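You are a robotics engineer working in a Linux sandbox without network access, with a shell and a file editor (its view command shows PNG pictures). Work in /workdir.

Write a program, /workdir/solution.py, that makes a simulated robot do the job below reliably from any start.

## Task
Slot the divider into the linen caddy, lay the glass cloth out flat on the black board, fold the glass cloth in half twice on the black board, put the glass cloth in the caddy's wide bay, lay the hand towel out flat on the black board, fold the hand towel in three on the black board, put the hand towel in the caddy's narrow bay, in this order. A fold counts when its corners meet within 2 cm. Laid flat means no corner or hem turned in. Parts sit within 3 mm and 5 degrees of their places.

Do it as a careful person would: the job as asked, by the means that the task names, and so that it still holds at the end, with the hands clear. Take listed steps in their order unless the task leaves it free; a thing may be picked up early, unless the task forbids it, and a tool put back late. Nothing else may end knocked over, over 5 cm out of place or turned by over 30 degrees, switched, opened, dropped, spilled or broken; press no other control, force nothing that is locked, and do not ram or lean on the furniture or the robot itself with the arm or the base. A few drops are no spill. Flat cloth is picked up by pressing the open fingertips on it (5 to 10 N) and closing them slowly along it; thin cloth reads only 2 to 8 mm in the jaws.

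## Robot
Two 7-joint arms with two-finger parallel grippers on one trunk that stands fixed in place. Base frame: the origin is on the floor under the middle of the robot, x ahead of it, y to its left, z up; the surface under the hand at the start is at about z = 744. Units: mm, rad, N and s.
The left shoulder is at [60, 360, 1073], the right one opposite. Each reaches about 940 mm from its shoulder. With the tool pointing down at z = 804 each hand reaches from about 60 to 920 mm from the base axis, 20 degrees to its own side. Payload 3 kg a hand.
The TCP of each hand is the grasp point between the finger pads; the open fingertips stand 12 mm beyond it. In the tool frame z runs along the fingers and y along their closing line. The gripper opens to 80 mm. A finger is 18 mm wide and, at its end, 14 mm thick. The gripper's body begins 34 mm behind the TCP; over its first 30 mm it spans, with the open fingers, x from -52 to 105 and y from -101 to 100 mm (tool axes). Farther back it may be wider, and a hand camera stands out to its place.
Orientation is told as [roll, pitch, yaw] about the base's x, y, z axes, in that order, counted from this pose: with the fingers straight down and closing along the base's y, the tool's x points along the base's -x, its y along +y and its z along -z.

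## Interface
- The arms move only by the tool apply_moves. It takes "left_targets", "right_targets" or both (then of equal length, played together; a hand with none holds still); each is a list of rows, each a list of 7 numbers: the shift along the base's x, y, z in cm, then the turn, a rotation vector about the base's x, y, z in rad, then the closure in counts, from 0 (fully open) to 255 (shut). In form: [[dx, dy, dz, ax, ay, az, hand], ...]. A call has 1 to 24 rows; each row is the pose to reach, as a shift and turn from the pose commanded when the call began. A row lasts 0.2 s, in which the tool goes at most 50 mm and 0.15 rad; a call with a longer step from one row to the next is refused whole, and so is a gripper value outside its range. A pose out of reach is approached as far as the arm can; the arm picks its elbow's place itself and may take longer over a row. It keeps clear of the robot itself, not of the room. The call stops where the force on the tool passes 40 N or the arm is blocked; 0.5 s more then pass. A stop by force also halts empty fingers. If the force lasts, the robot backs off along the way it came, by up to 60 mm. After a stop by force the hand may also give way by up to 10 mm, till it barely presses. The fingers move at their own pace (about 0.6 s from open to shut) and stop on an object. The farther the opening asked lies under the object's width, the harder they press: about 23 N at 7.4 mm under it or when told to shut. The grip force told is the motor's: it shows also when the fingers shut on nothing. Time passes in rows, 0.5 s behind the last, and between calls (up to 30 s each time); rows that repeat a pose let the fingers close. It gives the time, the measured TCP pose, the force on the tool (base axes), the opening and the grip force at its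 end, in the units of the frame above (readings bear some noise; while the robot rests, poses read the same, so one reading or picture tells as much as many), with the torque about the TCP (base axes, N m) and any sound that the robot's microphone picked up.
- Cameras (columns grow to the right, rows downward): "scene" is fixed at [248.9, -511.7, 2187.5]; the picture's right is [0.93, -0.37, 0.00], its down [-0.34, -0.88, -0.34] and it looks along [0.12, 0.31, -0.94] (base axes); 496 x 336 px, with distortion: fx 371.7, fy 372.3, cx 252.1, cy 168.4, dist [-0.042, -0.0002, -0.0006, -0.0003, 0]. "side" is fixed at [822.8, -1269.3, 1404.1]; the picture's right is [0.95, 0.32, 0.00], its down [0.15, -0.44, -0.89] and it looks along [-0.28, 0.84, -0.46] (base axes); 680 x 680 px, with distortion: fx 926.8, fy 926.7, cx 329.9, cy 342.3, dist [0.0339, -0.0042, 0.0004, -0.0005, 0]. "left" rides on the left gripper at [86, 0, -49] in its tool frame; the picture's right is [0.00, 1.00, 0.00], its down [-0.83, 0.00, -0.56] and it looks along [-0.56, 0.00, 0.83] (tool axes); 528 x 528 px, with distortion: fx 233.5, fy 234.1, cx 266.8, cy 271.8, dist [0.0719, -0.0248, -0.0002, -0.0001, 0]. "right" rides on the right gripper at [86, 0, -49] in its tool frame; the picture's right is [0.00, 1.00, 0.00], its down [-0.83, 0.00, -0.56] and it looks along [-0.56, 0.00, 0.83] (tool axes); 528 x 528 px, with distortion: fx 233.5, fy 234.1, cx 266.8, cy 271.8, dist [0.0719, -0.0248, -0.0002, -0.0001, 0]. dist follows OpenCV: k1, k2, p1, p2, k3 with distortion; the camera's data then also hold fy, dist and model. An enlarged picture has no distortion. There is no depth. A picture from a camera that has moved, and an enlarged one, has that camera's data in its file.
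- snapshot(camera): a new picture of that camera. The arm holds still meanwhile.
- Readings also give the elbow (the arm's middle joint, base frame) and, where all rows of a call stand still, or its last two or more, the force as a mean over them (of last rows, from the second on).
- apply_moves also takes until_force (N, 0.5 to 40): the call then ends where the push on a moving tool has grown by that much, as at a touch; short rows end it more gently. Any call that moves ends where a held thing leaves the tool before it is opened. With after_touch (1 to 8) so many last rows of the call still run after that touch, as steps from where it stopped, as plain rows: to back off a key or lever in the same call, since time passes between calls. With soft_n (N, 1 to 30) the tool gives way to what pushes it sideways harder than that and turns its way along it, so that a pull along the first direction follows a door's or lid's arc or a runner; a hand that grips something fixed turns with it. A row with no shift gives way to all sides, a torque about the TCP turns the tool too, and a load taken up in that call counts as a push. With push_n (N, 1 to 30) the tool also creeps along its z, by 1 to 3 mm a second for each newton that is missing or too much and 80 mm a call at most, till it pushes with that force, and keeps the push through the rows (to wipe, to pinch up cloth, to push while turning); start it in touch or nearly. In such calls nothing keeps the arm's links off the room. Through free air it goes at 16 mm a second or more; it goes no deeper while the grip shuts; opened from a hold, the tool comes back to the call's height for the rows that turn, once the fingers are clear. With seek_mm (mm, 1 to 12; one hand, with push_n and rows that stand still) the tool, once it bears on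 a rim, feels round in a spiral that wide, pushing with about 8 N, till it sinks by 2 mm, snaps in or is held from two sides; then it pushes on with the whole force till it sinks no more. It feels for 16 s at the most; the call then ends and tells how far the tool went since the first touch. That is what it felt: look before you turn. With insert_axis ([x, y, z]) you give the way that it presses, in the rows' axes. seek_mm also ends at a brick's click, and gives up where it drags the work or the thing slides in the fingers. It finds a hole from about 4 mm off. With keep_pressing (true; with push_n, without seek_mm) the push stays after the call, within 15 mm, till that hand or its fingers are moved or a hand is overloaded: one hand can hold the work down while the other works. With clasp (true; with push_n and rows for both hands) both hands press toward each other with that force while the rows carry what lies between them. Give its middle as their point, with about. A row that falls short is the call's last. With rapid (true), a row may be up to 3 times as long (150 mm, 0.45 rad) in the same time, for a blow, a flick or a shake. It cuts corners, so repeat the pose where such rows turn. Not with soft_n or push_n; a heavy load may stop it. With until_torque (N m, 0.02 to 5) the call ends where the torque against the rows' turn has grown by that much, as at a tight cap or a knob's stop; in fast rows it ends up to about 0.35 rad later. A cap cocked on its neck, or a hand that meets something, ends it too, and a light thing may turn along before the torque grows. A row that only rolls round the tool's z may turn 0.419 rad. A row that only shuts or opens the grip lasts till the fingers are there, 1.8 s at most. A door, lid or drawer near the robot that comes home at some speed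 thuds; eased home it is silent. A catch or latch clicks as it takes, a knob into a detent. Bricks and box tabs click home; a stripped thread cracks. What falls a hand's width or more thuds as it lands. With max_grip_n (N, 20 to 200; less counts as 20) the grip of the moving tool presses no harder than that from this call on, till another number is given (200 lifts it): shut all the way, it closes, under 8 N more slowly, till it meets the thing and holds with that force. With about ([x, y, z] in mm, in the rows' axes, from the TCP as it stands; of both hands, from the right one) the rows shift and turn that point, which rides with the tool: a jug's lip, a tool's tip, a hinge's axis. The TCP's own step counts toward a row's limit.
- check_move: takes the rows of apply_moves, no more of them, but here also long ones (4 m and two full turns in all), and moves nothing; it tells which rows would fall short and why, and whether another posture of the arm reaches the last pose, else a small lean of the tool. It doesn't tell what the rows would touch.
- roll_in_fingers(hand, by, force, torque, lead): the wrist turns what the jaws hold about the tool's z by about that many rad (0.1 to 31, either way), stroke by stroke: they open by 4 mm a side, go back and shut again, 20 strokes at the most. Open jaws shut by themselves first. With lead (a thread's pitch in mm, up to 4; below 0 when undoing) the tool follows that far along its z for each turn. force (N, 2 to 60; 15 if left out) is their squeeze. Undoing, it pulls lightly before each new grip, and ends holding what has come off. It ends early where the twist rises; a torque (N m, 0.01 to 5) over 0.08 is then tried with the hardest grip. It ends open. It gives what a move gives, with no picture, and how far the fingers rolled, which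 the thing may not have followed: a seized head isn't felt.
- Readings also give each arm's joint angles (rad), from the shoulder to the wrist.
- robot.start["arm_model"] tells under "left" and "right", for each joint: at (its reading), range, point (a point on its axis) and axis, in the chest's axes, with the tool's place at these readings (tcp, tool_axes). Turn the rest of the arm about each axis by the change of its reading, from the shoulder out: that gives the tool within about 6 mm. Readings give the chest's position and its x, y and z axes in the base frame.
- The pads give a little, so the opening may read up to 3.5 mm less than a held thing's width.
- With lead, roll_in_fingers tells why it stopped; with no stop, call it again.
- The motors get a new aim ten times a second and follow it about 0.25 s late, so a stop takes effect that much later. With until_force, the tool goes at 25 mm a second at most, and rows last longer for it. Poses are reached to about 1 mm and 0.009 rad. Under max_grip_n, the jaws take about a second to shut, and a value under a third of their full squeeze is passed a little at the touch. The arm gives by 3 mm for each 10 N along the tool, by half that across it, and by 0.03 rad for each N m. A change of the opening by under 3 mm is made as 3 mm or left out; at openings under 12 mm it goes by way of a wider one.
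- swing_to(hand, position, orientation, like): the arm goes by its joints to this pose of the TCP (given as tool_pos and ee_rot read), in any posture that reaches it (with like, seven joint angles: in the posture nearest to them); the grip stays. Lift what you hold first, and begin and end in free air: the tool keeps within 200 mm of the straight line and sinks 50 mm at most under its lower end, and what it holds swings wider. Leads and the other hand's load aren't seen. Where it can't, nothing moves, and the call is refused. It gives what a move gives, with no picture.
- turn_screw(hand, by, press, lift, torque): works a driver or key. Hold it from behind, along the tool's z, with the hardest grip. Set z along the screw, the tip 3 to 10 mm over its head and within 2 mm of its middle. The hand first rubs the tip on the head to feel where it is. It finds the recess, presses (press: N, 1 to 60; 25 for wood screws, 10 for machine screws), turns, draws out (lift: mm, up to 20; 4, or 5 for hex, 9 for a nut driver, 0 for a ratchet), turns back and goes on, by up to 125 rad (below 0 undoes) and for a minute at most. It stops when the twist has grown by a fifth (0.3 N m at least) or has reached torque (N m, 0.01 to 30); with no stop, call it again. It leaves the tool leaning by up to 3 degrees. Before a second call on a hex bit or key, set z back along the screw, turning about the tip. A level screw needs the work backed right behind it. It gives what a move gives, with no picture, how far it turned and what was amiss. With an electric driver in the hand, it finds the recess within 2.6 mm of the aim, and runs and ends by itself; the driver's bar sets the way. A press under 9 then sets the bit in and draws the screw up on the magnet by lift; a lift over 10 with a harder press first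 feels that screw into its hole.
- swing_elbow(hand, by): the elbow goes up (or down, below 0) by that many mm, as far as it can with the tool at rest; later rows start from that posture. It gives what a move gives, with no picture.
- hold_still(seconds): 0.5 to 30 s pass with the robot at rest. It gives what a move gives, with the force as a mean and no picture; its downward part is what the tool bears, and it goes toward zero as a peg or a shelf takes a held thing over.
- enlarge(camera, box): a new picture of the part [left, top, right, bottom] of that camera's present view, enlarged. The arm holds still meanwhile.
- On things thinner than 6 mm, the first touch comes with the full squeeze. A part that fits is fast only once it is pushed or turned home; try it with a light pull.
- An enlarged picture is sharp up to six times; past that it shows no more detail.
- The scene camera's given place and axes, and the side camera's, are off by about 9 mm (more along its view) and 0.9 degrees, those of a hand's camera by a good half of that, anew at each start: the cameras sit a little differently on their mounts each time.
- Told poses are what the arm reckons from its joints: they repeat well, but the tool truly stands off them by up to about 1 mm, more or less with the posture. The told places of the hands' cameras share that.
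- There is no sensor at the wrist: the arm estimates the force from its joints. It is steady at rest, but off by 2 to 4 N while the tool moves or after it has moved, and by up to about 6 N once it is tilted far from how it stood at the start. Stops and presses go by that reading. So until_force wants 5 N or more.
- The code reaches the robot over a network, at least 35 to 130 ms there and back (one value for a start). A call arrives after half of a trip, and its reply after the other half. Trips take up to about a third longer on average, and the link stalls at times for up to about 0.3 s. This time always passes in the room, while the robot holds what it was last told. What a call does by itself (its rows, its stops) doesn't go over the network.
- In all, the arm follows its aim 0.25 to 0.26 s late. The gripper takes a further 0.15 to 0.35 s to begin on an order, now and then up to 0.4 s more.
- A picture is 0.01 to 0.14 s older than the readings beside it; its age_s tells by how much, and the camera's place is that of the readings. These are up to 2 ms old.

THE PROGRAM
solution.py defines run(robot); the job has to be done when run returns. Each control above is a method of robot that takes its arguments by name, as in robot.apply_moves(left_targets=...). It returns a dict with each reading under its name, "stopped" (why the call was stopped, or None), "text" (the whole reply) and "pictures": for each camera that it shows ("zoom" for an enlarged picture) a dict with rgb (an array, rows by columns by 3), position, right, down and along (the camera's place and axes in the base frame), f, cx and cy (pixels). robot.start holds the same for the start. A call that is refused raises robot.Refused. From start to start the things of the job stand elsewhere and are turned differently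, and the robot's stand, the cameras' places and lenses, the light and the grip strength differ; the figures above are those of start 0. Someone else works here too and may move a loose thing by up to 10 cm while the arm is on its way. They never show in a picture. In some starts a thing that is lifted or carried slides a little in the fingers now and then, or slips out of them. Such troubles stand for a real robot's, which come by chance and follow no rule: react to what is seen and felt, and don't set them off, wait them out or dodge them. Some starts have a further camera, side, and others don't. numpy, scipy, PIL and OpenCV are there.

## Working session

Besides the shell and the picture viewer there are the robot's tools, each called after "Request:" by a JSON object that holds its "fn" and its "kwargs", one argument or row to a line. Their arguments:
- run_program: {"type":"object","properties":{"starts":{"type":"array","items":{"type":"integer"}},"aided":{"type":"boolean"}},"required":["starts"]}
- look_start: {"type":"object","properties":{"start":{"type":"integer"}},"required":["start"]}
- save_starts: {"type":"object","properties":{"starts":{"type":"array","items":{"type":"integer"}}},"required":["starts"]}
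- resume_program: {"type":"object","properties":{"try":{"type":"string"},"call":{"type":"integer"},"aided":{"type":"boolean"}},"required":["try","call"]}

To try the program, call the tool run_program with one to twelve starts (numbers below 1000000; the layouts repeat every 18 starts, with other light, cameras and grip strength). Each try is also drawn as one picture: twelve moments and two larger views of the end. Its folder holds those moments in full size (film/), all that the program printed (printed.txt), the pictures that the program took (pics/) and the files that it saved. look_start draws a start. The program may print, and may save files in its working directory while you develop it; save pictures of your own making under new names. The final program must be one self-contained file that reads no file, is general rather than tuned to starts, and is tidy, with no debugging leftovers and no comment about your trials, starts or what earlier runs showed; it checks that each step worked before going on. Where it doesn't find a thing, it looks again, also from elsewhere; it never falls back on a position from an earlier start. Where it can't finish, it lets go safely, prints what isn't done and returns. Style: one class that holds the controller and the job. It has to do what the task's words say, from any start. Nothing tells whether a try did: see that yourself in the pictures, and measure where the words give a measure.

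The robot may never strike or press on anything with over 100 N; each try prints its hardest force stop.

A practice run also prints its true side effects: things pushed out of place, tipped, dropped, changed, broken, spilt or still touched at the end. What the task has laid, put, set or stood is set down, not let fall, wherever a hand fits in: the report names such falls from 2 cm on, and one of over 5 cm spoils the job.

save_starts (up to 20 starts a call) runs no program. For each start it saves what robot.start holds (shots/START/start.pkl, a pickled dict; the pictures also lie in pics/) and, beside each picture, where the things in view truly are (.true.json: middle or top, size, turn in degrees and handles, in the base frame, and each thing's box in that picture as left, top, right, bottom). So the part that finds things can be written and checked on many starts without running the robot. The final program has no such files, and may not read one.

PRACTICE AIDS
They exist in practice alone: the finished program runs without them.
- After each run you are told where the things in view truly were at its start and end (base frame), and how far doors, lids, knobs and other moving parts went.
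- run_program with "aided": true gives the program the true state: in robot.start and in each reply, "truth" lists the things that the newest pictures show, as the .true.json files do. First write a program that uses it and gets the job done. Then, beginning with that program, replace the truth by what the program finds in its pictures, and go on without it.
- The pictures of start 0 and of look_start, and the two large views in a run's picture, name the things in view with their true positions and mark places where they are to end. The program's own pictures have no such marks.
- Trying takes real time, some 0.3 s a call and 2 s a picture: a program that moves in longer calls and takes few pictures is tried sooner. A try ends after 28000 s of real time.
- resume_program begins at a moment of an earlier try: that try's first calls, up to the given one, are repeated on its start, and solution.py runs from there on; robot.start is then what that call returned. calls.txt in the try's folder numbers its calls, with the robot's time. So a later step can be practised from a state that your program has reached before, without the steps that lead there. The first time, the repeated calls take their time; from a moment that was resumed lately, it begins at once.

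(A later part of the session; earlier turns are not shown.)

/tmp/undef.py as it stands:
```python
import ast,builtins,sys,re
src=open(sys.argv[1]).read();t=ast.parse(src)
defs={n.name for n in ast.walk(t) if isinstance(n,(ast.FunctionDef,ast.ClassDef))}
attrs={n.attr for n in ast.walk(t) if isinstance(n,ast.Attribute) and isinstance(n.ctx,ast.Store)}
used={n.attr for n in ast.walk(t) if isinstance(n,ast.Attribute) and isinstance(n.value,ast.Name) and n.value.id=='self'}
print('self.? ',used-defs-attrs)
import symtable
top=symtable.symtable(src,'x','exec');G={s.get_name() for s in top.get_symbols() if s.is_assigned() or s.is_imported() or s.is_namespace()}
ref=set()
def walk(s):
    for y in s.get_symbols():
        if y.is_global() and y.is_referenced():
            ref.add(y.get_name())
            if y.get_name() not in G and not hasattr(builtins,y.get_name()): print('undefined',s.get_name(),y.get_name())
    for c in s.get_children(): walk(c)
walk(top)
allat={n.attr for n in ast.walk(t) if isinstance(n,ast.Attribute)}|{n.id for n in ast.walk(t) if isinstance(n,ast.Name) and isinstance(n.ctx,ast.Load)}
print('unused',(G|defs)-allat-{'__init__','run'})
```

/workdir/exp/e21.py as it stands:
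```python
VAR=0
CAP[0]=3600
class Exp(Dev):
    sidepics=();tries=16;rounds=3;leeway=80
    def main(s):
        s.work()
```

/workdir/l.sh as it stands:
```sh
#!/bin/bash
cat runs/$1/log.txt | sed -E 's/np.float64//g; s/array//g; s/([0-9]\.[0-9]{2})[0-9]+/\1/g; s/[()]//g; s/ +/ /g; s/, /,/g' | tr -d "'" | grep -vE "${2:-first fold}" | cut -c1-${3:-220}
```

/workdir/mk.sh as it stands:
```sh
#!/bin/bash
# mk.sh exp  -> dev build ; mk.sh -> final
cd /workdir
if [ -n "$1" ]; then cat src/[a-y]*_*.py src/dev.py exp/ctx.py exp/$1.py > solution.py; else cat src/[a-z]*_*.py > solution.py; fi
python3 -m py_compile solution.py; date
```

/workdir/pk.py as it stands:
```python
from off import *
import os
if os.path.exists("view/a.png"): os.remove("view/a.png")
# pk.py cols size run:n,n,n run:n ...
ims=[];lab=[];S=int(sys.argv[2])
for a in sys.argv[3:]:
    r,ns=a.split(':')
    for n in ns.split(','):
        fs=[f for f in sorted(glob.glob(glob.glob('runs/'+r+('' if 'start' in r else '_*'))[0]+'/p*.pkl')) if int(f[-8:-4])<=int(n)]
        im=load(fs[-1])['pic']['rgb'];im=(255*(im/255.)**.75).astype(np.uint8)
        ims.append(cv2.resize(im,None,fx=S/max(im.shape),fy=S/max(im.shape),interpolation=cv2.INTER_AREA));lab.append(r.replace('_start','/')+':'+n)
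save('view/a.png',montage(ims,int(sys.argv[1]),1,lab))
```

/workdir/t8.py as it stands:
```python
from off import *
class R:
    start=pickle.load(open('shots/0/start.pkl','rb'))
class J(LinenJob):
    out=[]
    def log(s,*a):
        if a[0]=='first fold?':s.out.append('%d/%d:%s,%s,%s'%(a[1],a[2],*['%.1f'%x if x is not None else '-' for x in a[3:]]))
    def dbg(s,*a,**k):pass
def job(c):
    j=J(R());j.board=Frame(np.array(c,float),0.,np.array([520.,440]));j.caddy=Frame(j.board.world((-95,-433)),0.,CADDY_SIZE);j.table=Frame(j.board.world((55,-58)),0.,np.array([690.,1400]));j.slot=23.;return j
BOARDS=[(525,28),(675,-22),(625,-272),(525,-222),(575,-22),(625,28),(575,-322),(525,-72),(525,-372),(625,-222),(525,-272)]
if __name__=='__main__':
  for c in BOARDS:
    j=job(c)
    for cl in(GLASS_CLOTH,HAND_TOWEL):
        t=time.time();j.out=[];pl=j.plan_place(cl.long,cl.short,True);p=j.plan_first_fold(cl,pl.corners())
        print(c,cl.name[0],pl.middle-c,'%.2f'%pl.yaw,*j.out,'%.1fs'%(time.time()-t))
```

View /workdir/view/a.png

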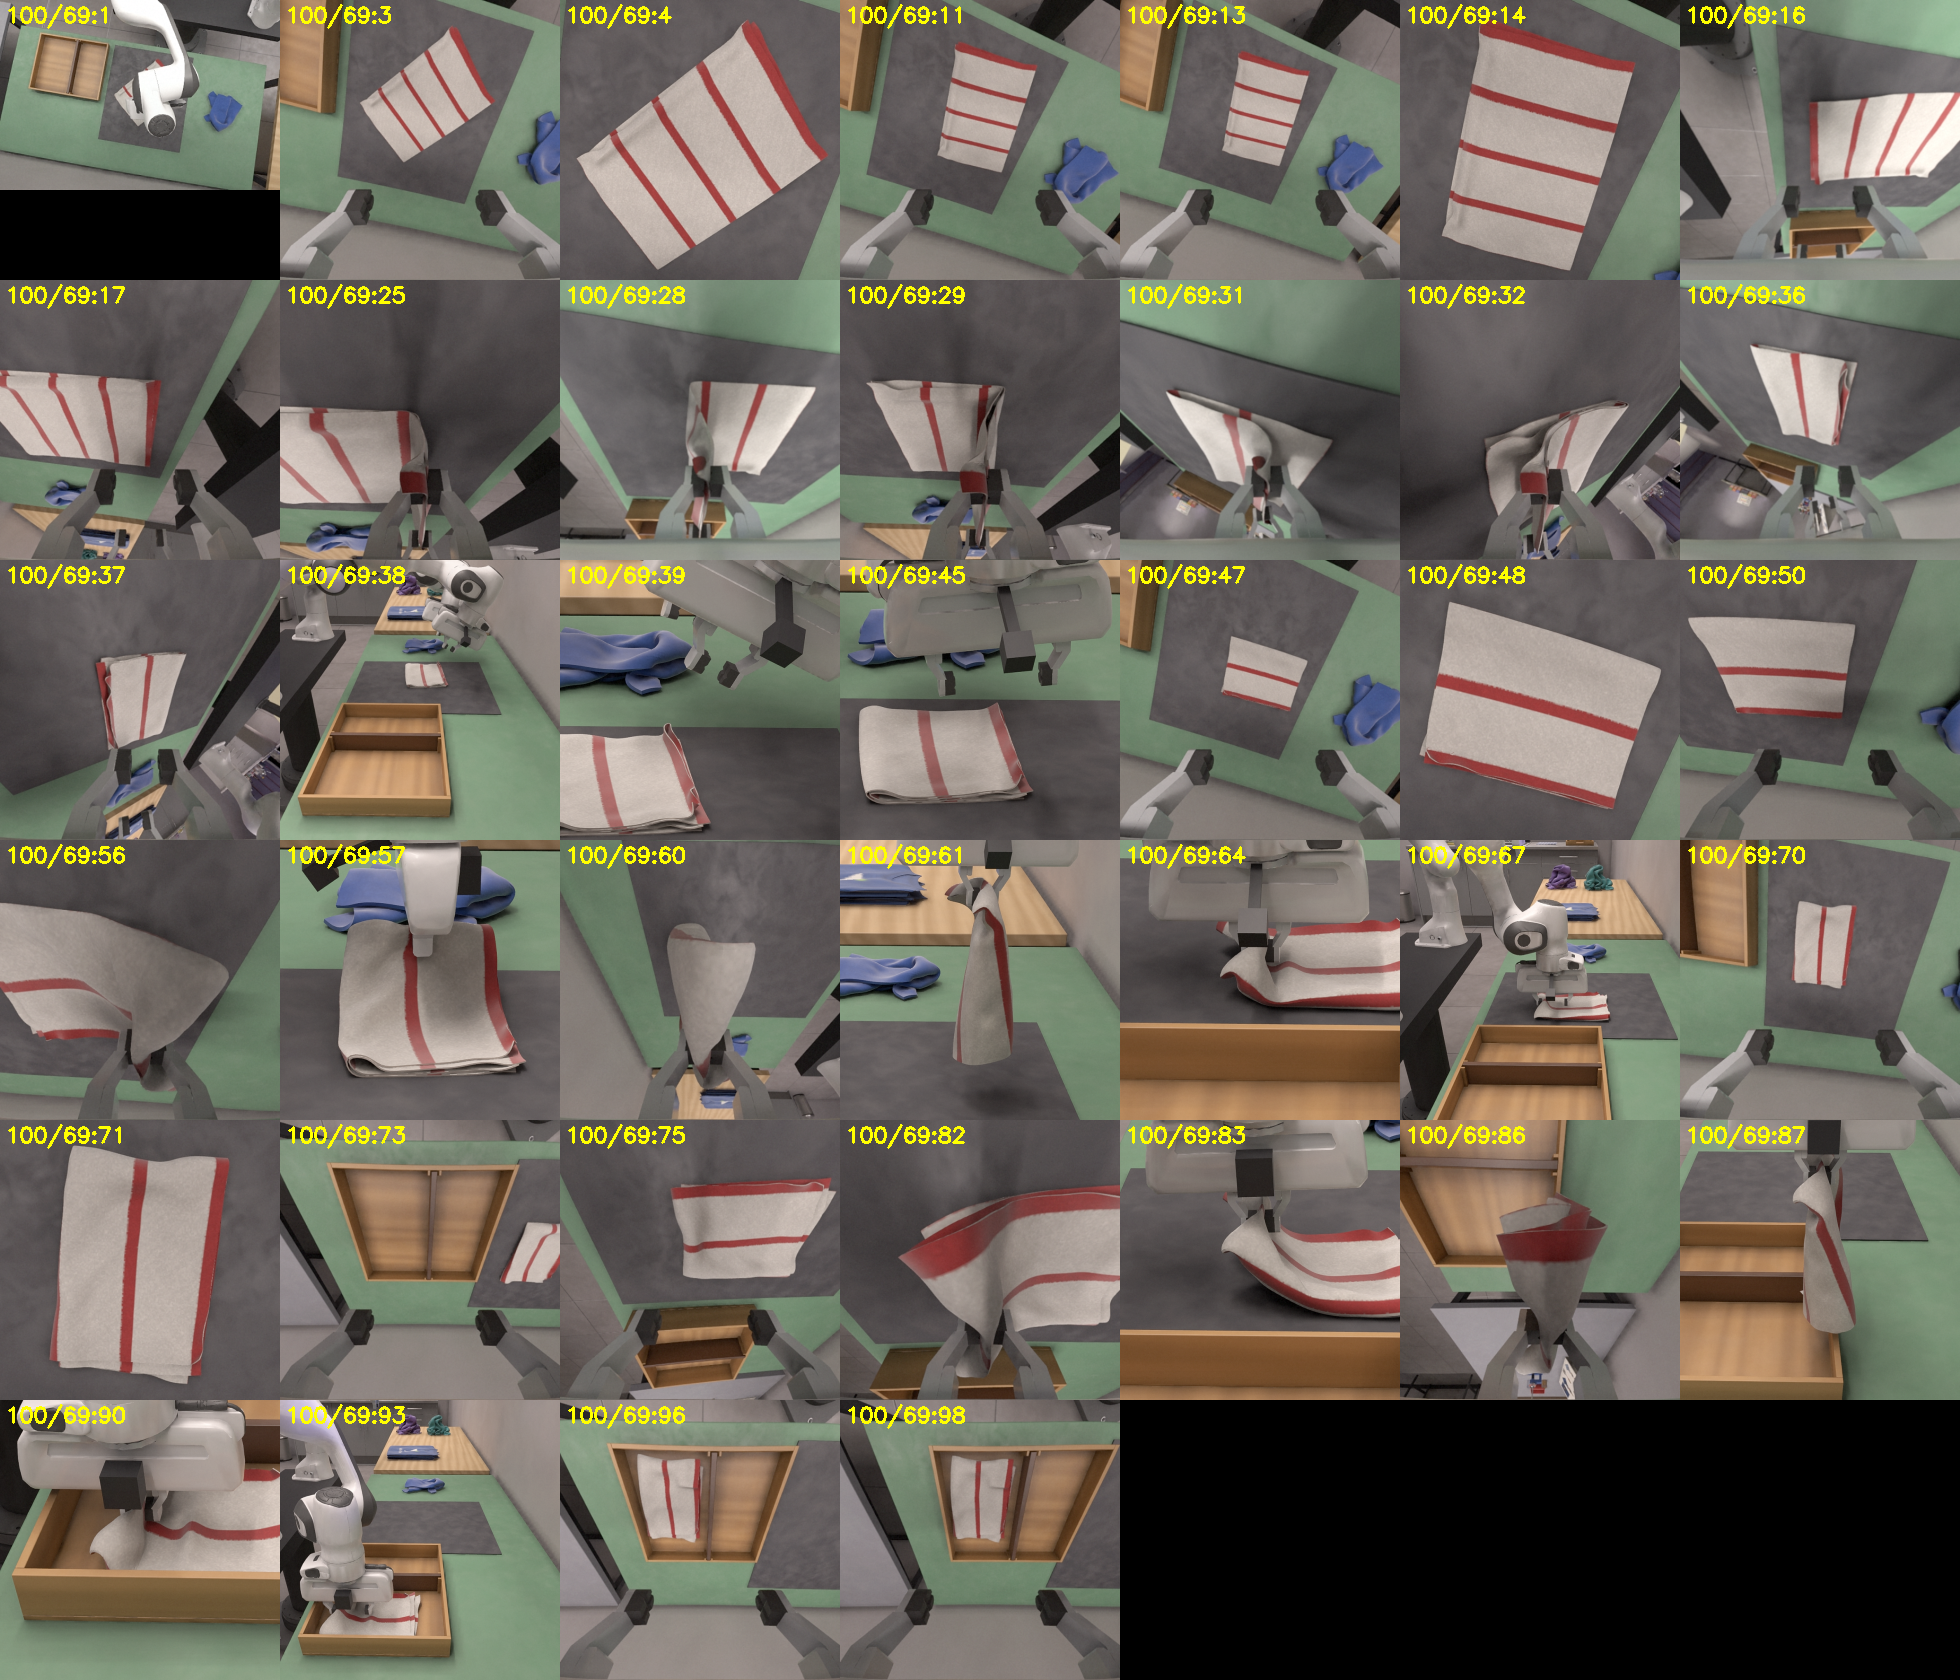

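```bash
cd /workdir && cat src/f_spread.py; cat ov.py; rm -f view/a.png; python3 ov.py 8 240 099 77
```

```text
    # ------------------------------------------------------------------ spreading

    def room(self, xy, overhang=25.0):
        """How far points are from the caddy, the other cloth and from hanging too far over the table's edge."""
        gaps = [overhang - self.table.outside(xy), self.caddy.outside(xy)]
        return np.min(gaps + [self.heap.outside(xy) - 30] if self.heap else gaps, axis=0)

    def strain(self, hand, xy):
        """How far points on the table lie outside the ring in which a hand works upright."""
        span = np.linalg.norm(xy - self.shoulder[hand][:2], axis=-1)
        return np.maximum(span - 760, 0) + np.maximum(305 - span, 0)

    def pair_strain(self, left, right):
        """The same for both hands at once, and how far each is in the way of the other's arm."""
        total = 0.0
        for hand, own, other in (("left", left, right), ("right", right, left)):
            arm = own - self.shoulder[hand][:2]
            wrist = own - 220 * arm / np.linalg.norm(arm, axis=-1, keepdims=True)
            total += self.strain(hand, own) + 0.5 * np.maximum(190 - np.linalg.norm(other - wrist, axis=-1), 0)
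        return total

    def plan_place(self, depth, width, final):
        """Where to lay a sheet: its first side leads away from the robot, and each hand reaches its two corners.

        A final place has to be on the board; at any other, one of the sheet's ends should suit both hands.
        """
        ticks = np.linspace(-1, 1, 41) * (100 if final else 200)
        middles = self.board.world(np.stack(np.meshgrid(ticks, ticks), -1).reshape(-1, 1, 2))
        best = None
        for turned in np.arange(-14, 17) * 0.05:
            sheet = Frame(np.zeros(2), self.board.yaw + turned, np.array([depth, width]))
            corners = middles + sheet.corners()
            grips = middles + sheet._replace(size=sheet.size - (16, 2 * HEM_INSET)).corners()
            rim = np.concatenate([corners, (corners + np.roll(corners, 1, axis=1)) / 2], axis=1)
            overhang = self.board.outside(corners)
            room = np.concatenate([self.room(rim), self.room(corners[:, ::3] - 60 * sheet.axes[0], np.inf) + 30], axis=1)
            strain = np.concatenate([self.strain("right", grips[:, :2]), self.strain("left", grips[:, 2:])], axis=1)
            cost = ((strain ** 2).sum(axis=1) / 80 + 0.3 * np.maximum(60 - room, 0).max(axis=1)
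                    + 0.03 * np.linalg.norm(middles[:, 0] - self.board.middle, axis=1))
            if final:
                cost += (0.02 * np.maximum(overhang + 35, 0) ** 2 + 10 * np.maximum(overhang + 18, 0)).sum(axis=1)
                cost += 30 * abs(turned - 0.05) + 3 * np.maximum(np.abs(self.board.local(corners[:, ::3])[..., 1]) - 175, 0).sum(axis=1)
            else:
                cost += 0.002 * (np.maximum(overhang + 25, 0) ** 2).sum(axis=1) + 2 * np.maximum(50 - room, 0).sum(axis=1)
                cost += np.min([self.pair_strain(grips[:, a], grips[:, a ^ 1]) for a in range(4)], axis=0) + 8 * abs(turned)
            if best is None or cost.min() < best[0]:
                best = cost.min(), sheet._replace(middle=middles[np.argmin(cost), 0])
        return best[1]

    def plan_trail(self, hand, length):
        """Where one hand starts and ends drawing the cloth out, so that each end comes to lie by one hand."""
        ticks = np.arange(-300, 301, 20.0)
        middles = self.board.world(np.stack(np.meshgrid(ticks, ticks), -1).reshape(-1, 1, 2))
        best = None
        for turned in np.arange(0, 8) * 0.1:
            way = SIDE[hand] * normal_of(heading(self.board.yaw + turned))
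            line = middles + np.linspace(-length / 2, length / 2, 7)[:, None] * way
            start = line[:, 0] - 70 * way
            cost = (self.strain(hand, line[:, -1]) + self.strain(OTHER[hand], line[:, 0])
                    + 3 * np.maximum(np.linalg.norm(start - self.shoulder[hand][:2], axis=1) - 840, 0)
                    + np.maximum(150 - self.room(line), 0).sum(axis=1) / 2 + np.maximum(50 - self.room(start), 0)
                    + 0.2 * np.linalg.norm(middles[:, 0] - self.board.middle, axis=1) + 20 * turned)
            k = np.argmin(cost)
            if best is None or cost[k] < best[0]:
                best = cost[k], start[k], line[k, -1]
        return best[1:]

    def set_down(self, hands, away=(0.0, 0.0)):
        """Let go; what still hangs from the hands is first taken over the board and lowered onto it."""
        if any(self.holds(h) and self.tcp(h)[2] > BOARD_Z + 80 for h in hands):
            shift = at_height(self.board.middle - np.mean([self.tcp(h)[:2] for h in hands], axis=0), 0.0)
            self.move([{h: Pose(self.tcp(h) + shift) for h in hands},
                       {h: Pose(at_height(self.tcp(h) + shift, RIM_Z - 10)) for h in hands}], 35.0)
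        self.let_go(hands, away)

    def trail(self, cloth, hand):
        """Lift the cloth by the tip that a hand holds and draw it out, so that a corner trails; returns where to."""
        length = np.hypot(cloth.long, cloth.short) - 20
        start, end = self.plan_trail(hand, length)
        top, pose = BOARD_Z + length + 20, self.pose(hand)
        twist = np.clip(pose.yaw - self.bearing(hand, pose.at), -1.2, 1.2)
        points = [at_height(0.8 * pose.at[:2] + 0.2 * start, top - 100), at_height(start, top), at_height(start, top - 40),
                  at_height(end + 0.15 * (start - end), BOARD_Z + 70), at_height(end, BOARD_Z + 22)]
        self.move([{hand: Pose(at, self.bearing(hand, at) + twist)} for at in points], 42.0)
        self.set_down([hand], 15 * unit(end - start))
        return end + unit(start - end) * length / 2

    def fetch(self, cloth, outline):
        """Take a cloth out of the caddy by the part that is farthest from its edges and the walls; returns where to."""
        hand, ring = self.hand_for(self.caddy.middle), outline.points.astype(np.float32)
        spots = [bay.world(np.array(share) * (bay.size / 2 - (75, 25))) for bay in map(self.bay, (GLASS_CLOTH, HAND_TOWEL))
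                 for share in product(np.linspace(-1, 1, 7), repeat=2)]
        nips = {hand: Nip(max(spots, key=lambda xy: cv2.pointPolygonTest(ring, xy.tolist(), True)), self.caddy.axes[0], 70.0)}
        for _, poses in sorted(self.pinch_stances(nips, 10.0), key=lambda option: option[0])[:1]:
            if not self.travel(self.over(nips, poses, 90)) and self.pinch(nips, poses, 40.0, 160 * UP):
                return self.trail(cloth, hand)
        return outline.middle

    def clear_heap(self):
        """Slide the waiting cloth to the left if it lies on the board; True if so."""
        overlap = self.board.size[1] / 2 - self.board.local(self.heap.world(self.heap.size / 2 * ROUND))[:, 1].min()
        if overlap > 25:
            start = self.heap._replace(yaw=self.bearing("left", self.heap.middle))
            self.slide(start, start._replace(middle=start.middle + (overlap + 90) * self.board.axes[1]), 12.0)
        return overlap > 25

    def plan_single(self, cloth, outline, tips):
        """How one hand best takes the tip that is likeliest a corner: the tip, its nip and the pose."""
        options = [((0.4 + tip.square + 0.5 * (tip.angle < 1.3) + 0.003 * np.linalg.norm(tip.at - outline.middle))
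                    * np.exp(-0.3 * tip.misses - 0.25 * cost - 0.03 * abs(poses[hand].yaw - self.bearing(hand, tip.at))
                             - 0.002 * self.strain(hand, self.board.middle) - 0.7 * count_near(self.held, tip.at)),
                    [tip], {hand: nip}, poses)
                   for tip in tips for nip in self.nips(cloth, outline, tip) for hand in HANDS
                   for cost, poses in self.pinch_stances({hand: nip}, cloth.layer)]
        if not options:
            raise Trouble("no part of the %s can be pinched" % cloth.name)
        return max(options, key=lambda option: option[0])[1:]

    def held_stance(self, points, yaws):
        """A stance for hands that hold cloth, with yaws as near to the wanted ones as the wrists allow."""
        twists = {h: SIDE[h] * (yaws[h] - self.bearing(h, points[h])) for h in points}
        return self.stance(points, {h: yaws[h] + SIDE[h] * (np.clip(twists[h], YAW_RANGE[0] + 0.05, YAW_RANGE[1] - 0.05) - twists[h])
                                    for h in points})

    def plan_hang(self, poses, stretch, place, low):
        """The stages from two pinches up till the cloth hangs free, those that lay it on a place, and their cost.

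        It is laid along the place's first side, and dragged a little as it touches, which turns its lowest hem out.
        The fingertips end so low over the board.
        """
        first = {h: fingertips(poses[h])[:2] for h in HANDS}
        centre, across = (first["left"] + first["right"]) / 2, first["left"] - first["right"]
        swing = wrap(wrap(place.yaw, np.pi) + np.pi / 2 - angle_of(across))
        drop, end = place.size[0] - HEM_LIP, place.size[0] / 2 - HEM_LIP

        def stage(middle, z, share=1.0):
            half = (np.linalg.norm(across) + share * stretch) / 2 * heading(angle_of(across) + share * swing)
            return self.held_stance({h: at_height(middle + SIDE[h] * half, BOARD_Z + z) for h in HANDS},
                                    {h: poses[h].yaw + share * swing for h in HANDS})

        for drag in (100.0, 75.0, 50.0, 30.0, 10.0):
            touch = end - drop - drag - 10
            start = place.world([(touch - 25, side * place.size[1] / 2) for side in (1, -1)])
            if (start[:, 0].min() > NEAREST_X and all(np.linalg.norm(xy - self.shoulder[h][:2]) > 240 for h, xy in product(HANDS, start))
                    and stage(start.mean(axis=0), drop + 30) and stage(place.world((touch, 0)), drop)):
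                break
        up = [stage(centre + share * (start.mean(axis=0) - centre), rise * (drop + 30), share)
              for share, rise in ((0.0, 0.25), (0.15, 0.65), (0.4, 0.9), (0.7, 1.0), (1.0, 1.0))]
        down = [stage(place.world((x, 0)), z)
                for x, z in ((touch, drop), (touch + 45 + drag, drop - 45), (end - 40, low + 28), (end, low))]
        if not all(up + down):
            return None, None, np.inf
        wrung = max(abs(poses[h].yaw + swing - last[h].yaw) for h in HANDS for last in down)
        return up, down, 1.5 * wrung + 0.3 * abs(swing) + (100 - drag) / 200

    def plan_pair(self, cloth, outline, tips, length, place):
        """How to hang the cloth by two tips that are at most a length apart, and lay it on a place; or None."""
        choices = []
        for left, right in (tips, tips[::-1]):
            across = unit(left.at - right.at)
            if abs(wrap(angle_of(across) - np.pi / 2)) < 2.0:
                choices += [({"left": a, "right": b}, across) for a in self.nips(cloth, outline, left, -across)
                            for b in self.nips(cloth, outline, right, across)]
        slack = np.clip(length - np.linalg.norm(tips[0].at - tips[1].at), 0, 15)
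        best, oblong = None, outline.is_oblong(cloth)
        for nips, across in sorted(choices, key=lambda choice: sum(nip.cost for nip in choice[0].values())):
            if best and sum(nip.cost for nip in nips.values()) > best.cost - 0.3:
                break
            gathered = sum(0.3 * nip.opening * abs(nip.closing @ across) for nip in nips.values())
            ahead = (outline.middle - tips[0].at) @ normal_of(across) < 0
            lays = [(place, ahead or not oblong)] + [(place.facing(place.yaw + np.pi), False)] * int(ahead and oblong)
            for (cost, poses), (lay, flips) in product(self.pinch_stances(nips, cloth.layer), lays):
                cost += self.flipcost * (flips and oblong) + max(60 - self.arm_gap(poses), 0) / 40
                if best is None or cost < best.cost:
                    up, down, awkward = self.plan_hang(poses, slack - gathered, lay, (HEM_FOOT if flips else 4) + 0.7 * cloth.layer)
                    if up and (best is None or cost + awkward < best.cost):
                        best = Hang(cost + awkward, tips, nips, poses, up, down, lay, flips)
        return best

    def hang_out(self, cloth, plan):
        """Lift the cloth by what the two hands hold and lay it down; returns where it is then."""
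        self.move(plan.up)
        if all(map(self.holds, HANDS)):
            self.dbg("taut")
            self.move(plan.down, 34.0)
        holding = [h for h in HANDS if self.holds(h)]
        if len(holding) == 1 and self.tcp(holding[0])[2] > TRAVEL_Z:
            self.move([{OTHER[holding[0]]: self.rest_pose(OTHER[holding[0]])}])
            return self.trail(cloth, holding[0])
        way, again = plan.place.axes[0], min(count_near(self.held, tip.at) for tip in plan.tips)
        self.held = list(plan.place.corners()[1:3]) * (1 + again)
        where = (self.tcp("left") + self.tcp("right"))[:2] / 2 - 0.45 * plan.place.size[0] * way
        self.log("laid", plan.place, [(self.width(h), np.linalg.norm(self.pose(h).lean)) for h in HANDS])
        if self.tcp("left")[2] > RIM_Z or not plan.flips:
            self.set_down(HANDS)
        elif all(abs(self.axes(h)[:2, 1] @ way) > 0.7 for h in HANDS):
            self.lay_hem(way, (12.0, 4.0), 19.0, (33.0, 12.0))
        else:
            self.move([self.shifted(HANDS, at_height(10 * way, -10))])
            self.set_down(HANDS, 12 * way)
        return where if holding else None

    def flat_corners(self, cloth, outline):
        """The cloth's corners if it lies flat with all its corners and hems out, else None."""
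        corners, blunt = outline.corners(self.board.yaw)
        sides = side_lengths(corners)
        errors = sides - np.roll([cloth.long, cloth.short] * 2, int(sides[0] < sides[1]))
        skew = np.linalg.norm(corners[0] - corners[2]) - np.linalg.norm(corners[1] - corners[3])
        self.log("flat?", errors, skew, blunt, outline.strays(corners), outline.area / cloth.long / cloth.short, self.board.outside(outline.points).max())
        if (-16 < errors.min() and errors.max() < 18 and abs(skew) < 20 and blunt < 7 and outline.strays(corners) < 18
                and outline.area > 0.95 * cloth.long * cloth.short):
            return corners
        return None

    def likely_hems(self, cloth, outline, tips):
        """Pairs of tips that a whole, uncovered hem seems to join: (likelihood, the two tips, the hem's length)."""
        oblong = outline.is_oblong(cloth)

        def corner_like(tip):
            least = 0.6 if tip.angle < 1.4 else 0.35 if tip.angle < 1.8 else 0.25 if oblong else 0.08
            return (least + (1 - least) * tip.square) * np.exp(-0.3 * tip.misses)

        for one, two in combinations(tips, 2):
            for length in (cloth.short, cloth.long):
                error = np.linalg.norm(one.at - two.at) - length
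                leeway = 20 if error > 0 else 14 + 24 * (2 - one.square - two.square)
                odds = corner_like(one) * corner_like(two) * np.exp(-(error / leeway) ** 2)
                if odds > 0.02:
                    shown = trace_edge(outline.view, one.at, two.at, BOARD_Z + cloth.layer, 8)[1]
                    odds *= np.exp(-np.sum(~shown) / 6)
                    if odds > (0.02 if oblong else 0.035):
                        yield odds, (one, two), length

    def best_hang(self, cloth, outline, pairs):
        """The most promising way to hang the cloth, of pairs as likely_hems gives them; or None."""
        places, best = {}, (0.0, None)
        for odds, tips, length in sorted(pairs, key=lambda pair: -pair[0]):
            if odds > best[0]:
                if length not in places:
                    places[length] = self.plan_place(cloth.long if length == cloth.short else cloth.short, min(length, cloth.long + 50),
                                                     length == cloth.short)
                plan = self.plan_pair(cloth, outline, tips, length, places[length])
                self.log("option", odds, [t.at for t in tips], length, plan and plan.cost)
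                if plan and odds * np.exp(-0.15 * plan.cost) > best[0]:
                    best = odds * np.exp(-0.15 * plan.cost), plan
        return best[1]

    def spread(self, cloth, near=None):
        """Lay a cloth out flat on the board, where it can be folded; returns its outline and the first fold.

        A heap is drawn out by one tip and then stretched between its two ends, which bares a hem. Hung by the
        corners of a bare hem, the cloth falls open; the last time, that is a short hem.
        """
        shunned, trailed, most_open, stalled = [], False, 0.0, 0
        for attempt in range(self.tries):
            outline = self.find_cloth(cloth, near)
            if self.heap and attempt % 3 == 0 and self.clear_heap():
                continue
            corners = self.flat_corners(cloth, outline)
            tips = [tip._replace(misses=count_near(shunned, tip.at)) for tip in outline.tips(outline.is_oblong(cloth))
                    if self.caddy.outside(tip.at) > 15]
            if not tips or self.caddy.outside(outline.middle) < 0:
                near, trailed, most_open = self.fetch(cloth, outline), True, 0.0
                continue
            self.dbg("look", outline=outline.points, tips=[(t.at, unit(t.edges[0] + t.edges[1]), t.square) for t in tips], cloth=cloth.name)
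            if corners is not None and self.board.outside(outline.points).max() < 0:
                plan = self.plan_fold(cloth, np.roll(corners, np.argmax(side_lengths(corners)), axis=0), 2)
                self.log("first fold", plan and plan.cost)
                if plan:
                    return outline, plan
            share = outline.area / (cloth.long * cloth.short)
            stalled = 0 if share > min(1.05 * most_open, 0.8) else stalled + 1
            most_open = max(most_open, share)
            stale, lengthy = (0.35, 0.15) if outline.is_oblong(cloth) else (0.5, 0.5)
            pairs = [(odds * lengthy ** (length == cloth.long) * stale ** sum(count_near(self.held, tip.at) for tip in pair), pair, length)
                     for odds, pair, length in self.likely_hems(cloth, outline, tips) if stalled < 2]
            if trailed:
                ends = sorted(combinations(tips, 2), key=lambda p: -np.linalg.norm(p[0].at - p[1].at) - 25 * (p[0].square + p[1].square))
                pairs += [(odds, pair, np.hypot(cloth.long, cloth.short)) for odds, pair in zip((0.2, 0.12), ends)]
            hang = self.best_hang(cloth, outline, pairs)
            tried, nips, poses = hang[1:4] if hang else self.plan_single(cloth, outline, tips)
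            self.dbg("pair", nips={h: tuple(n) for h, n in nips.items()})
            if self.travel(self.over(nips, poses, 70)) or not self.pinch(nips, poses, 4.0 if share > 0.7 else 9.0,
                                                                         (30 if hang else 100) * UP):
                shunned, near = shunned + [tip.at for tip in tried], outline.middle
            elif hang:
                shunned, near, trailed = [], self.hang_out(cloth, hang), False
            else:
                shunned, self.held, near, trailed, most_open = [], [], self.trail(cloth, *nips), True, 0.0
        raise Trouble("the %s would not lie flat" % cloth.name)
from off import *
import os
if os.path.exists("view/a.png"): os.remove("view/a.png")
# ov.py out run [tags] : plan-view overlays of each look
def overlay(run,dfile,size=420,reach=300):
    d=pickle.load(open(dfile,'rb'));n=d['n']
    fs=[f for f in sorted(glob.glob(run+'/p*.pkl')) if int(f[-8:-4])<=n]
    p=load(fs[-1]);cam=p['cam'];v=View(p['pic'],p['extra']['mount'].get(cam))
    mid=Frame.around(d['outline']).middle if d.get('outline') is not None else d['middle']
    step=2*reach/size
    pl=Plan(v,mid,reach,BOARD_Z+2,step)
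    im=np.ascontiguousarray((pl.rgb*pl.seen[...,None])[::-1,::-1].astype(np.uint8))
    N=im.shape[0]
    P=lambda xy:(int(round(N-1-(xy[1]-pl.origin[1])/step)),int(round(N-1-(xy[0]-pl.origin[0])/step)))
    if d.get('outline') is not None:
        for q in d['outline'][::3]: cv2.circle(im,P(q),0,(0,255,0),-1)
    for at,inw,tr,*_ in d.get('tips',[]):
        cv2.line(im,P(at),P(at+20*inw),(255,255,0),1);cv2.putText(im,'%.1f'%tr,P(at-12*inw),0,.4,(255,255,0),1)
    if d.get('truth'):
        for i,c in enumerate(d['truth']['own_corners']):
            q=v.on_level(v.pixels(np.array(c[:2]),c[2]),BOARD_Z+2)
            cv2.circle(im,P(q),4,(255,0,255),1);cv2.putText(im,'ABCD'[i],P(q+(4,-4)),0,.45,(255,0,255),1)
    for f in glob.glob(run+'/d%04d_*.pkl'%n):
        e=pickle.load(open(f,'rb'))
        for h,ps in (e.get('nips') or {}).items():
            c=ps[1]*ps[2]/2
            cv2.line(im,P(ps[0][:2]-c),P(ps[0][:2]+c),(0,255,255) if h=='left' else (255,128,0),2)
    return im
if __name__=='__main__':
    ims=[];lab=[]
    for run in ['runs/%s_start%s'%(sys.argv[3],k) for k in sys.argv[4:]]:
        for f in sorted(glob.glob(run+'/d*_look.pkl')):
            ims.append(overlay(run,f,int(sys.argv[2])));lab.append(run.split('start')[-1]+':'+f[-13:-9].lstrip('0'))
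    save('view/a.png',montage(ims,int(sys.argv[1]),1,lab))
```

View /workdir/view/a.png

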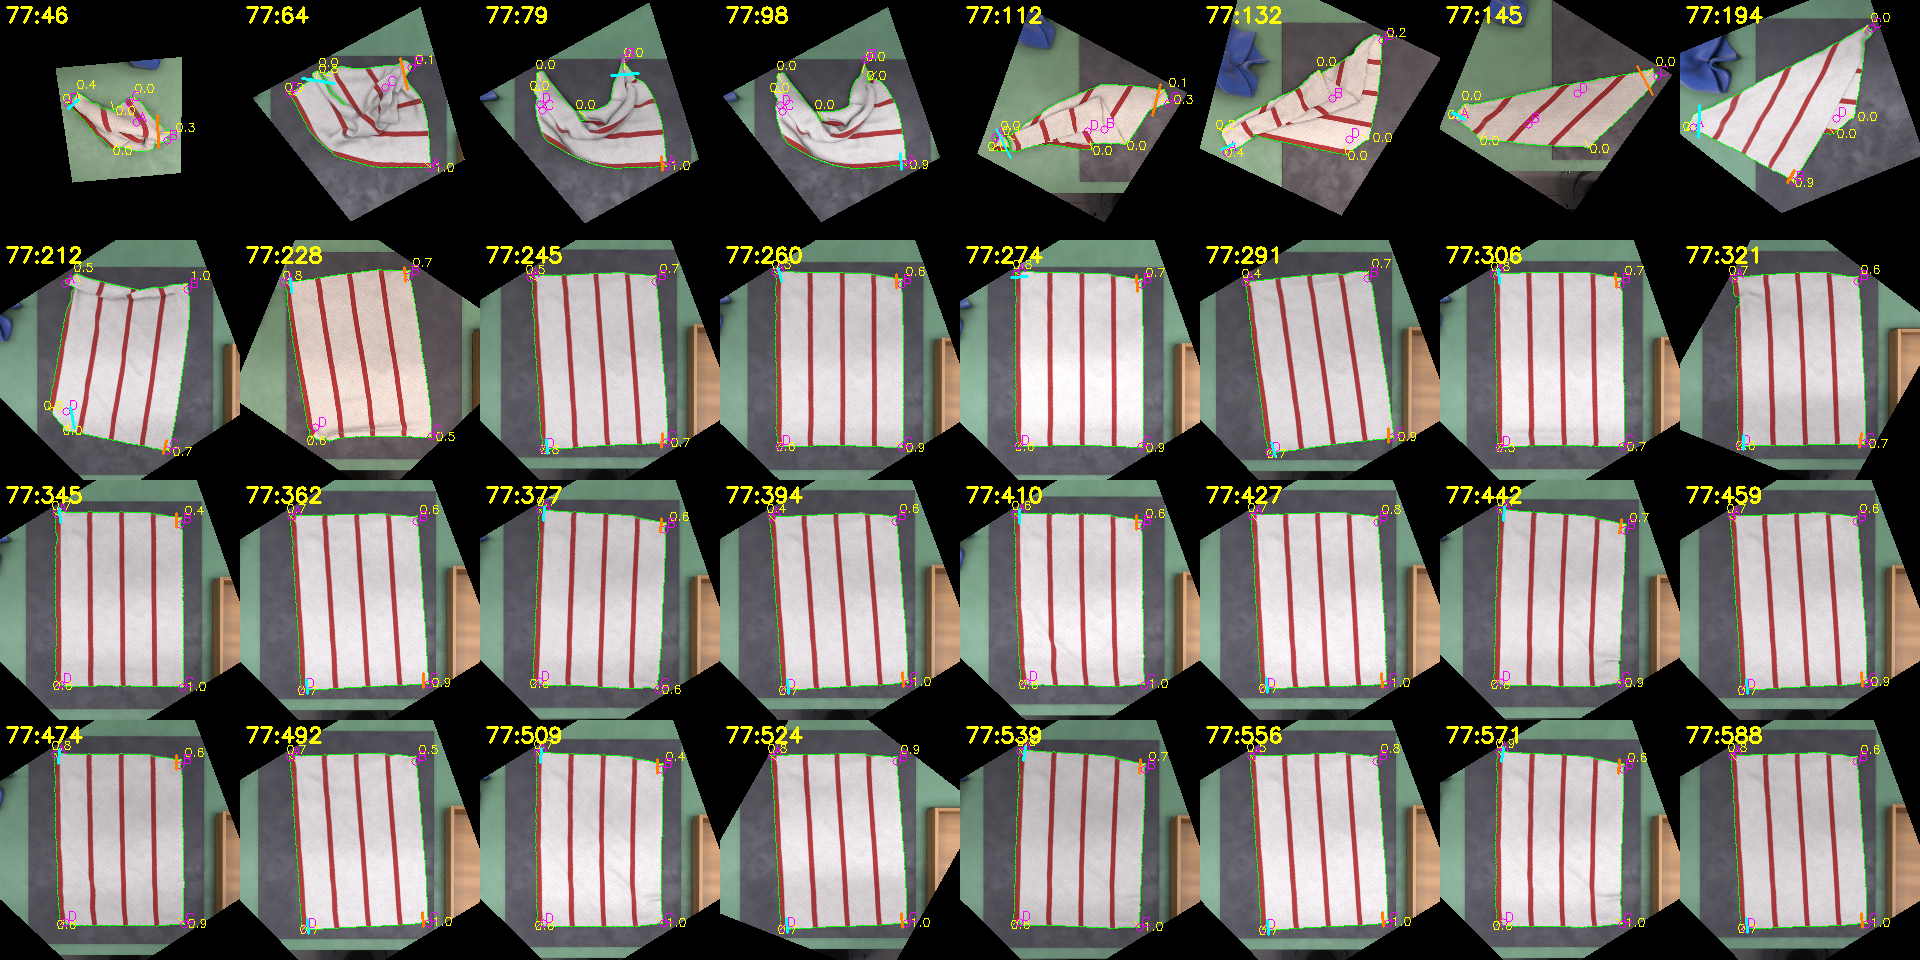

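```bash
cd /workdir; grep "flat?\|first fold" runs/099_start77/log.txt | cut -c1-150 | sed 's/\([0-9]\.[0-9][0-9]\)[0-9]*/\1/g' | tail -26; grep "DBG look" runs/099_start77/log.txt | tail -8 | cut -c1-200;  grep "pinched" runs/099_start77/log.txt | tail -8 | sed 's/np.float64//g;s/\([0-9]\.[0-9][0-9]\)[0-9]*/\1/g' | cut -c1-200; rm -f view/a.png; python3 pk.py 2 800 099_start77:509,524
```

```text
[145 272|1078] flat? [-280.1  104.8 -217.3   43.5] 40.53 17.16 105.75 0.42 247.02
[194 344|1268] flat? [ -80.    98.8   -5.1 -204.9] -3.01 5.69 27.49 0.60 172.06
[212 378|1436] flat? [ -3.3   3.1 -43.2 -39.8] 35.59 11.91 39.93 0.91 -18.13
[228 418|1534] flat? [ -5.5  -1.3 -31.6  -7. ] 50.14 5.34 10.03 0.97 4.33
[245 448|1619] flat? [-7.2 -1.9  7.7  1.4] 23.15 3.74 8.50 1.02 -19.73
[260 476|1706] flat? [-3.6  2.5  8.9  2.3] 25.56 3.61 9.26 1.03 -23.32
[274 495|1755] flat? [-7.2  7.1 10.2  3.9] 26.92 3.90 10.04 1.03 -11.93
[291 525|1855] flat? [-3.7 -8.7  5.9  5.7] 23.37 3.83 9.48 1.02 2.41
[306 556|1951] flat? [-5.3  3.7 10.   5.6] 20.42 3.63 9.63 1.04 -27.63
[321 586|2052] flat? [-10.6   8.1  -5.    7.7] 21.09 6.19 20.64 1.02 -32.70
[345 630|2160] flat? [-4.1  4.   7.3  9.8] 22.72 7.24 8.05 1.04 -26.79
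[362 659|2248] flat? [-9.4  7.  10.8  9.9] 24.40 5.37 7.56 1.03 -20.63
[377 689|2339] flat? [-14.6   6.3   7.5   1.3] 15.80 7.27 9.12 1.03 -24.14
[394 719|2427] flat? [-11.9   6.2   9.1   6.5] 22.19 5.60 8.72 1.03 -17.19
[410 749|2519] flat? [-16.4   8.    0.6  -1.3] 32.26 6.69 9.63 1.01 -42.24
[427 779|2611] flat? [-8.8  6.6  9.   4. ] 24.48 4.86 9.43 1.03 -25.03
[442 810|2693] flat? [-31.2   7.6   8.7   6.5] 13.92 7.50 10.20 1.02 -25.57
[459 841|2795] flat? [-12.5   6.9  10.    5.9] 20.31 5.72 10.23 1.03 -20.58
[474 871|2877] flat? [-17.2   7.2  -1.6  -1.5] 27.92 5.76 10.00 1.01 -43.62
[492 908|2974] flat? [-12.1   5.    8.2   5.1] 26.22 5.07 8.53 1.03 -15.54
[509 944|3063] flat? [-29.1   7.1   6.4   3.7] 23.81 6.42 11.12 1.01 -32.62
[524 971|3172] flat? [-12.7   4.6   9.    5.9] 22.13 6.96 8.43 1.03 -23.16
[539 1000|3269] flat? [-19.7   6.    7.8   5.2] 20.10 7.11 10.25 1.02 -25.40
[556 1030|3348] flat? [-10.9   8.3  11.2   7.5] 21.46 6.35 9.32 1.04 -20.53
[571 1058|3433] flat? [-29.6   7.5   6.6   3.9] 21.78 6.81 10.93 1.01 -30.81
[588 1087|3530] flat? [-12.8   5.6   8.    4.7] 24.05 5.58 10.88 1.03 -22.70
[474 871|2877] DBG look {} [[787, 128, 749], [761, -182, 748], [364, -192, 746], [369, 105, 745]] 0.98
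[492 908|2974] DBG look {} [[767, 114, 751], [757, -195, 748], [355, -227, 746], [339, 79, 745]] 0.98
[509 944|3063] DBG look {} [[798, 116, 749], [759, -194, 748], [373, -197, 746], [373, 103, 745]] 0.97
[524 971|3172] DBG look {} [[769, 116, 750], [756, -193, 748], [352, -219, 746], [339, 87, 745]] 0.98
[539 1000|3269] DBG look {} [[806, 104, 747], [759, -204, 749], [365, -193, 746], [379, 107, 745]] 0.98
[556 1030|3348] DBG look {} [[767, 117, 752], [757, -193, 748], [353, -222, 746], [337, 86, 745]] 0.99
[571 1058|3433] DBG look {} [[800, 111, 750], [758, -197, 748], [373, -195, 746], [376, 103, 745]] 0.96
[588 1087|3530] DBG look {} [[767, 115, 750], [754, -194, 748], [349, -220, 746], [337, 85, 745]] 0.98
[479 880|2893] pinched [('left', True, (1.70), 2.0, 26.5, (8.2)), ('right', True, (1.40), 2.6, 26.9, (7.0))]
[498 918|2998] pinched [('left', True, (1.70), 2.3, 26.8, (7.7)), ('right', True, (2.68), 2.0, 26.9, (6.2))]
[514 954|3094] pinched [('left', True, (1.90), 1.7, 27.0, (7.4)), ('right', True, (1.50), 2.6, 26.5, (6.8))]
[529 980|3194] pinched [('left', True, (1.70), 2.0, 27.2, (8.0)), ('right', True, (2.37), 2.0, 27.4, (11.1))]
[544 1009|3286] pinched [('left', True, (4.39), 1.7, 26.8, (8.0)), ('right', True, (1.50), 2.6, 26.9, (7.5))]
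[561 1040|3367] pinched [('left', True, (2.10), 2.9, 27.2, (7.8)), ('right', True, (2.38), 2.0, 27.5, (10.6))]
[576 1068|3457] pinched [('left', True, (2.33), 1.7, 26.9, (7.9)), ('right', True, (1.40), 2.6, 27.1, (7.1))]
[594 1098|3554] pinched [('left', True, (3.90), 2.3, 27.1, (10.1)), ('right', True, (2.68), 2.0, 27.5, (6.9))]
```

View /workdir/view/a.png

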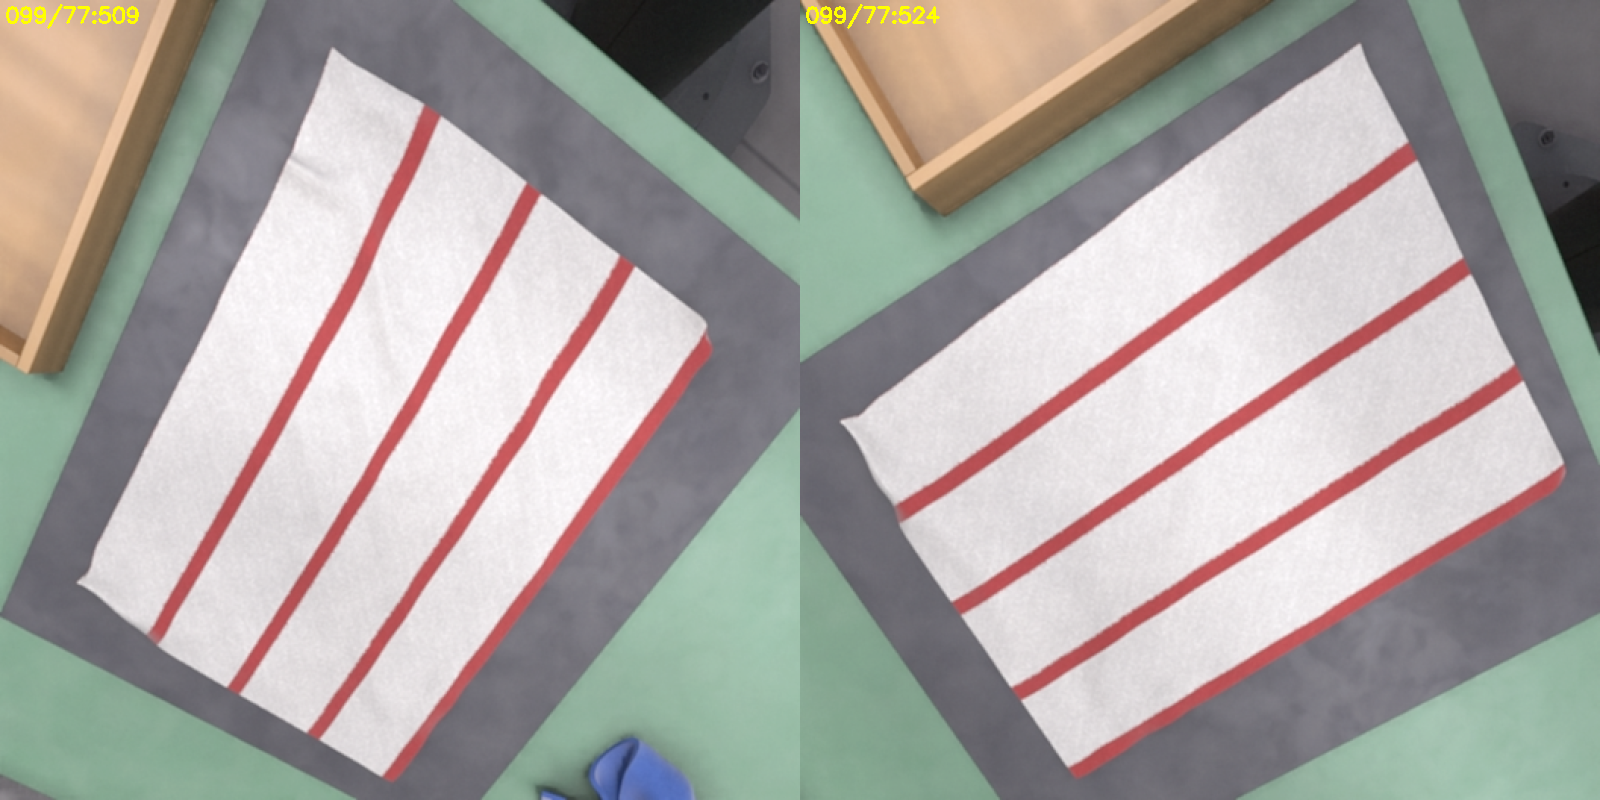

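```bash
cd /workdir && sed -i 's/CAP\[0\]=3600/CAP[0]=2600/' exp/e21.py && timeout 120 python3 t14.py | tail -15; ./mk.sh e21; python3 /tmp/undef.py solution.py
```

```text
(575, -322)
  g [-5 15]0.15 0.2 1.9 0.2 0.3 [27 19]-2.99 (-) shove-1.7 2nd 1.7 [-113   79]3.12 gap52 lean[0.22 0.08] AttributeError("'J' object has no attribute 'end'") 5.3s
  h [-25  15]0.40 0.9 1.2 1.0 1.0 [-30  12]0.40 (1.6) 2nd 1.6 [-74  -5]-2.74 gap53 lean[0.13 0.13] AttributeError("'J' object has no attribute 'end'") 2.3s
(525, -72)
  g [5 0]0.05 0.1 0.1 0.1 0.0 [51  2]0.05 (-) shove0.9 2nd 1.2 [-51  44]2.49 gap47 lean[0.12 0.12] AttributeError("'J' object has no attribute 'end'") 4.9s
  h [0 0]0.05 0.0 0.0 0.0 0.0 [34  1]0.05 (0.0) 2nd 0.0 [-13   0]-3.09 gap93 lean[0.1 0.1] AttributeError("'J' object has no attribute 'end'") 0.8s
(525, -372)
  g [-5 15]0.15 0.2 2.1 0.4 0.6 [27 19]-2.99 (-) shove1.4 2nd 2.9 [53 78]0.03 gap40 lean[0.18 0.18] AttributeError("'J' object has no attribute 'end'") 5.4s
  h [-25  15]0.40 0.9 1.6 1.1 1.2 [-30  12]0.40 (1.6) 2nd 1.6 [-74  -5]-2.74 gap47 lean[0.13 0.13] AttributeError("'J' object has no attribute 'end'") 3.2s
(625, -222)
  g [-20  30]0.05 0.4 0.2 0.0 0.1 [-106   25]-3.09 (4.0) shove1.4 2nd 1.4 [-124   74]3.07 gap52 lean[0.15 0.12] AttributeError("'J' object has no attribute 'end'") 4.6s
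  h [-55  60]0.05 0.3 0.1 0.0 0.1 [-89  58]-3.09 (0.2) 2nd 0.2 [-41  60]0.05 gap86 lean[0.1 0.1] AttributeError("'J' object has no attribute 'end'") 1.1s
(525, -272)
  g [ 0 10]0.15 0.2 0.3 0.7 0.2 [-32   5]0.15 (-) shove-1.7 2nd 1.3 [-63  79]3.12 gap47 lean[0.12 0.12] AttributeError("'J' object has no attribute 'end'") 5.3s
  h [-10  45]0.10 0.2 0.8 0.3 0.0 [-55  40]0.10 (0.7) 2nd 0.7 [-102   35]-3.04 gap60 lean[0.1 0.1] AttributeError("'J' object has no attribute 'end'") 1.7s
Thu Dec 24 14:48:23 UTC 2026
self.?  {'at', 'tries', 'yaw', 'leeway', 'end', 'closing', 'flipcost', 'goals', '_replace', 'rounds'}
unused {'jaws', 'VAR', '__getattr__', 'json', 'restore'}
```

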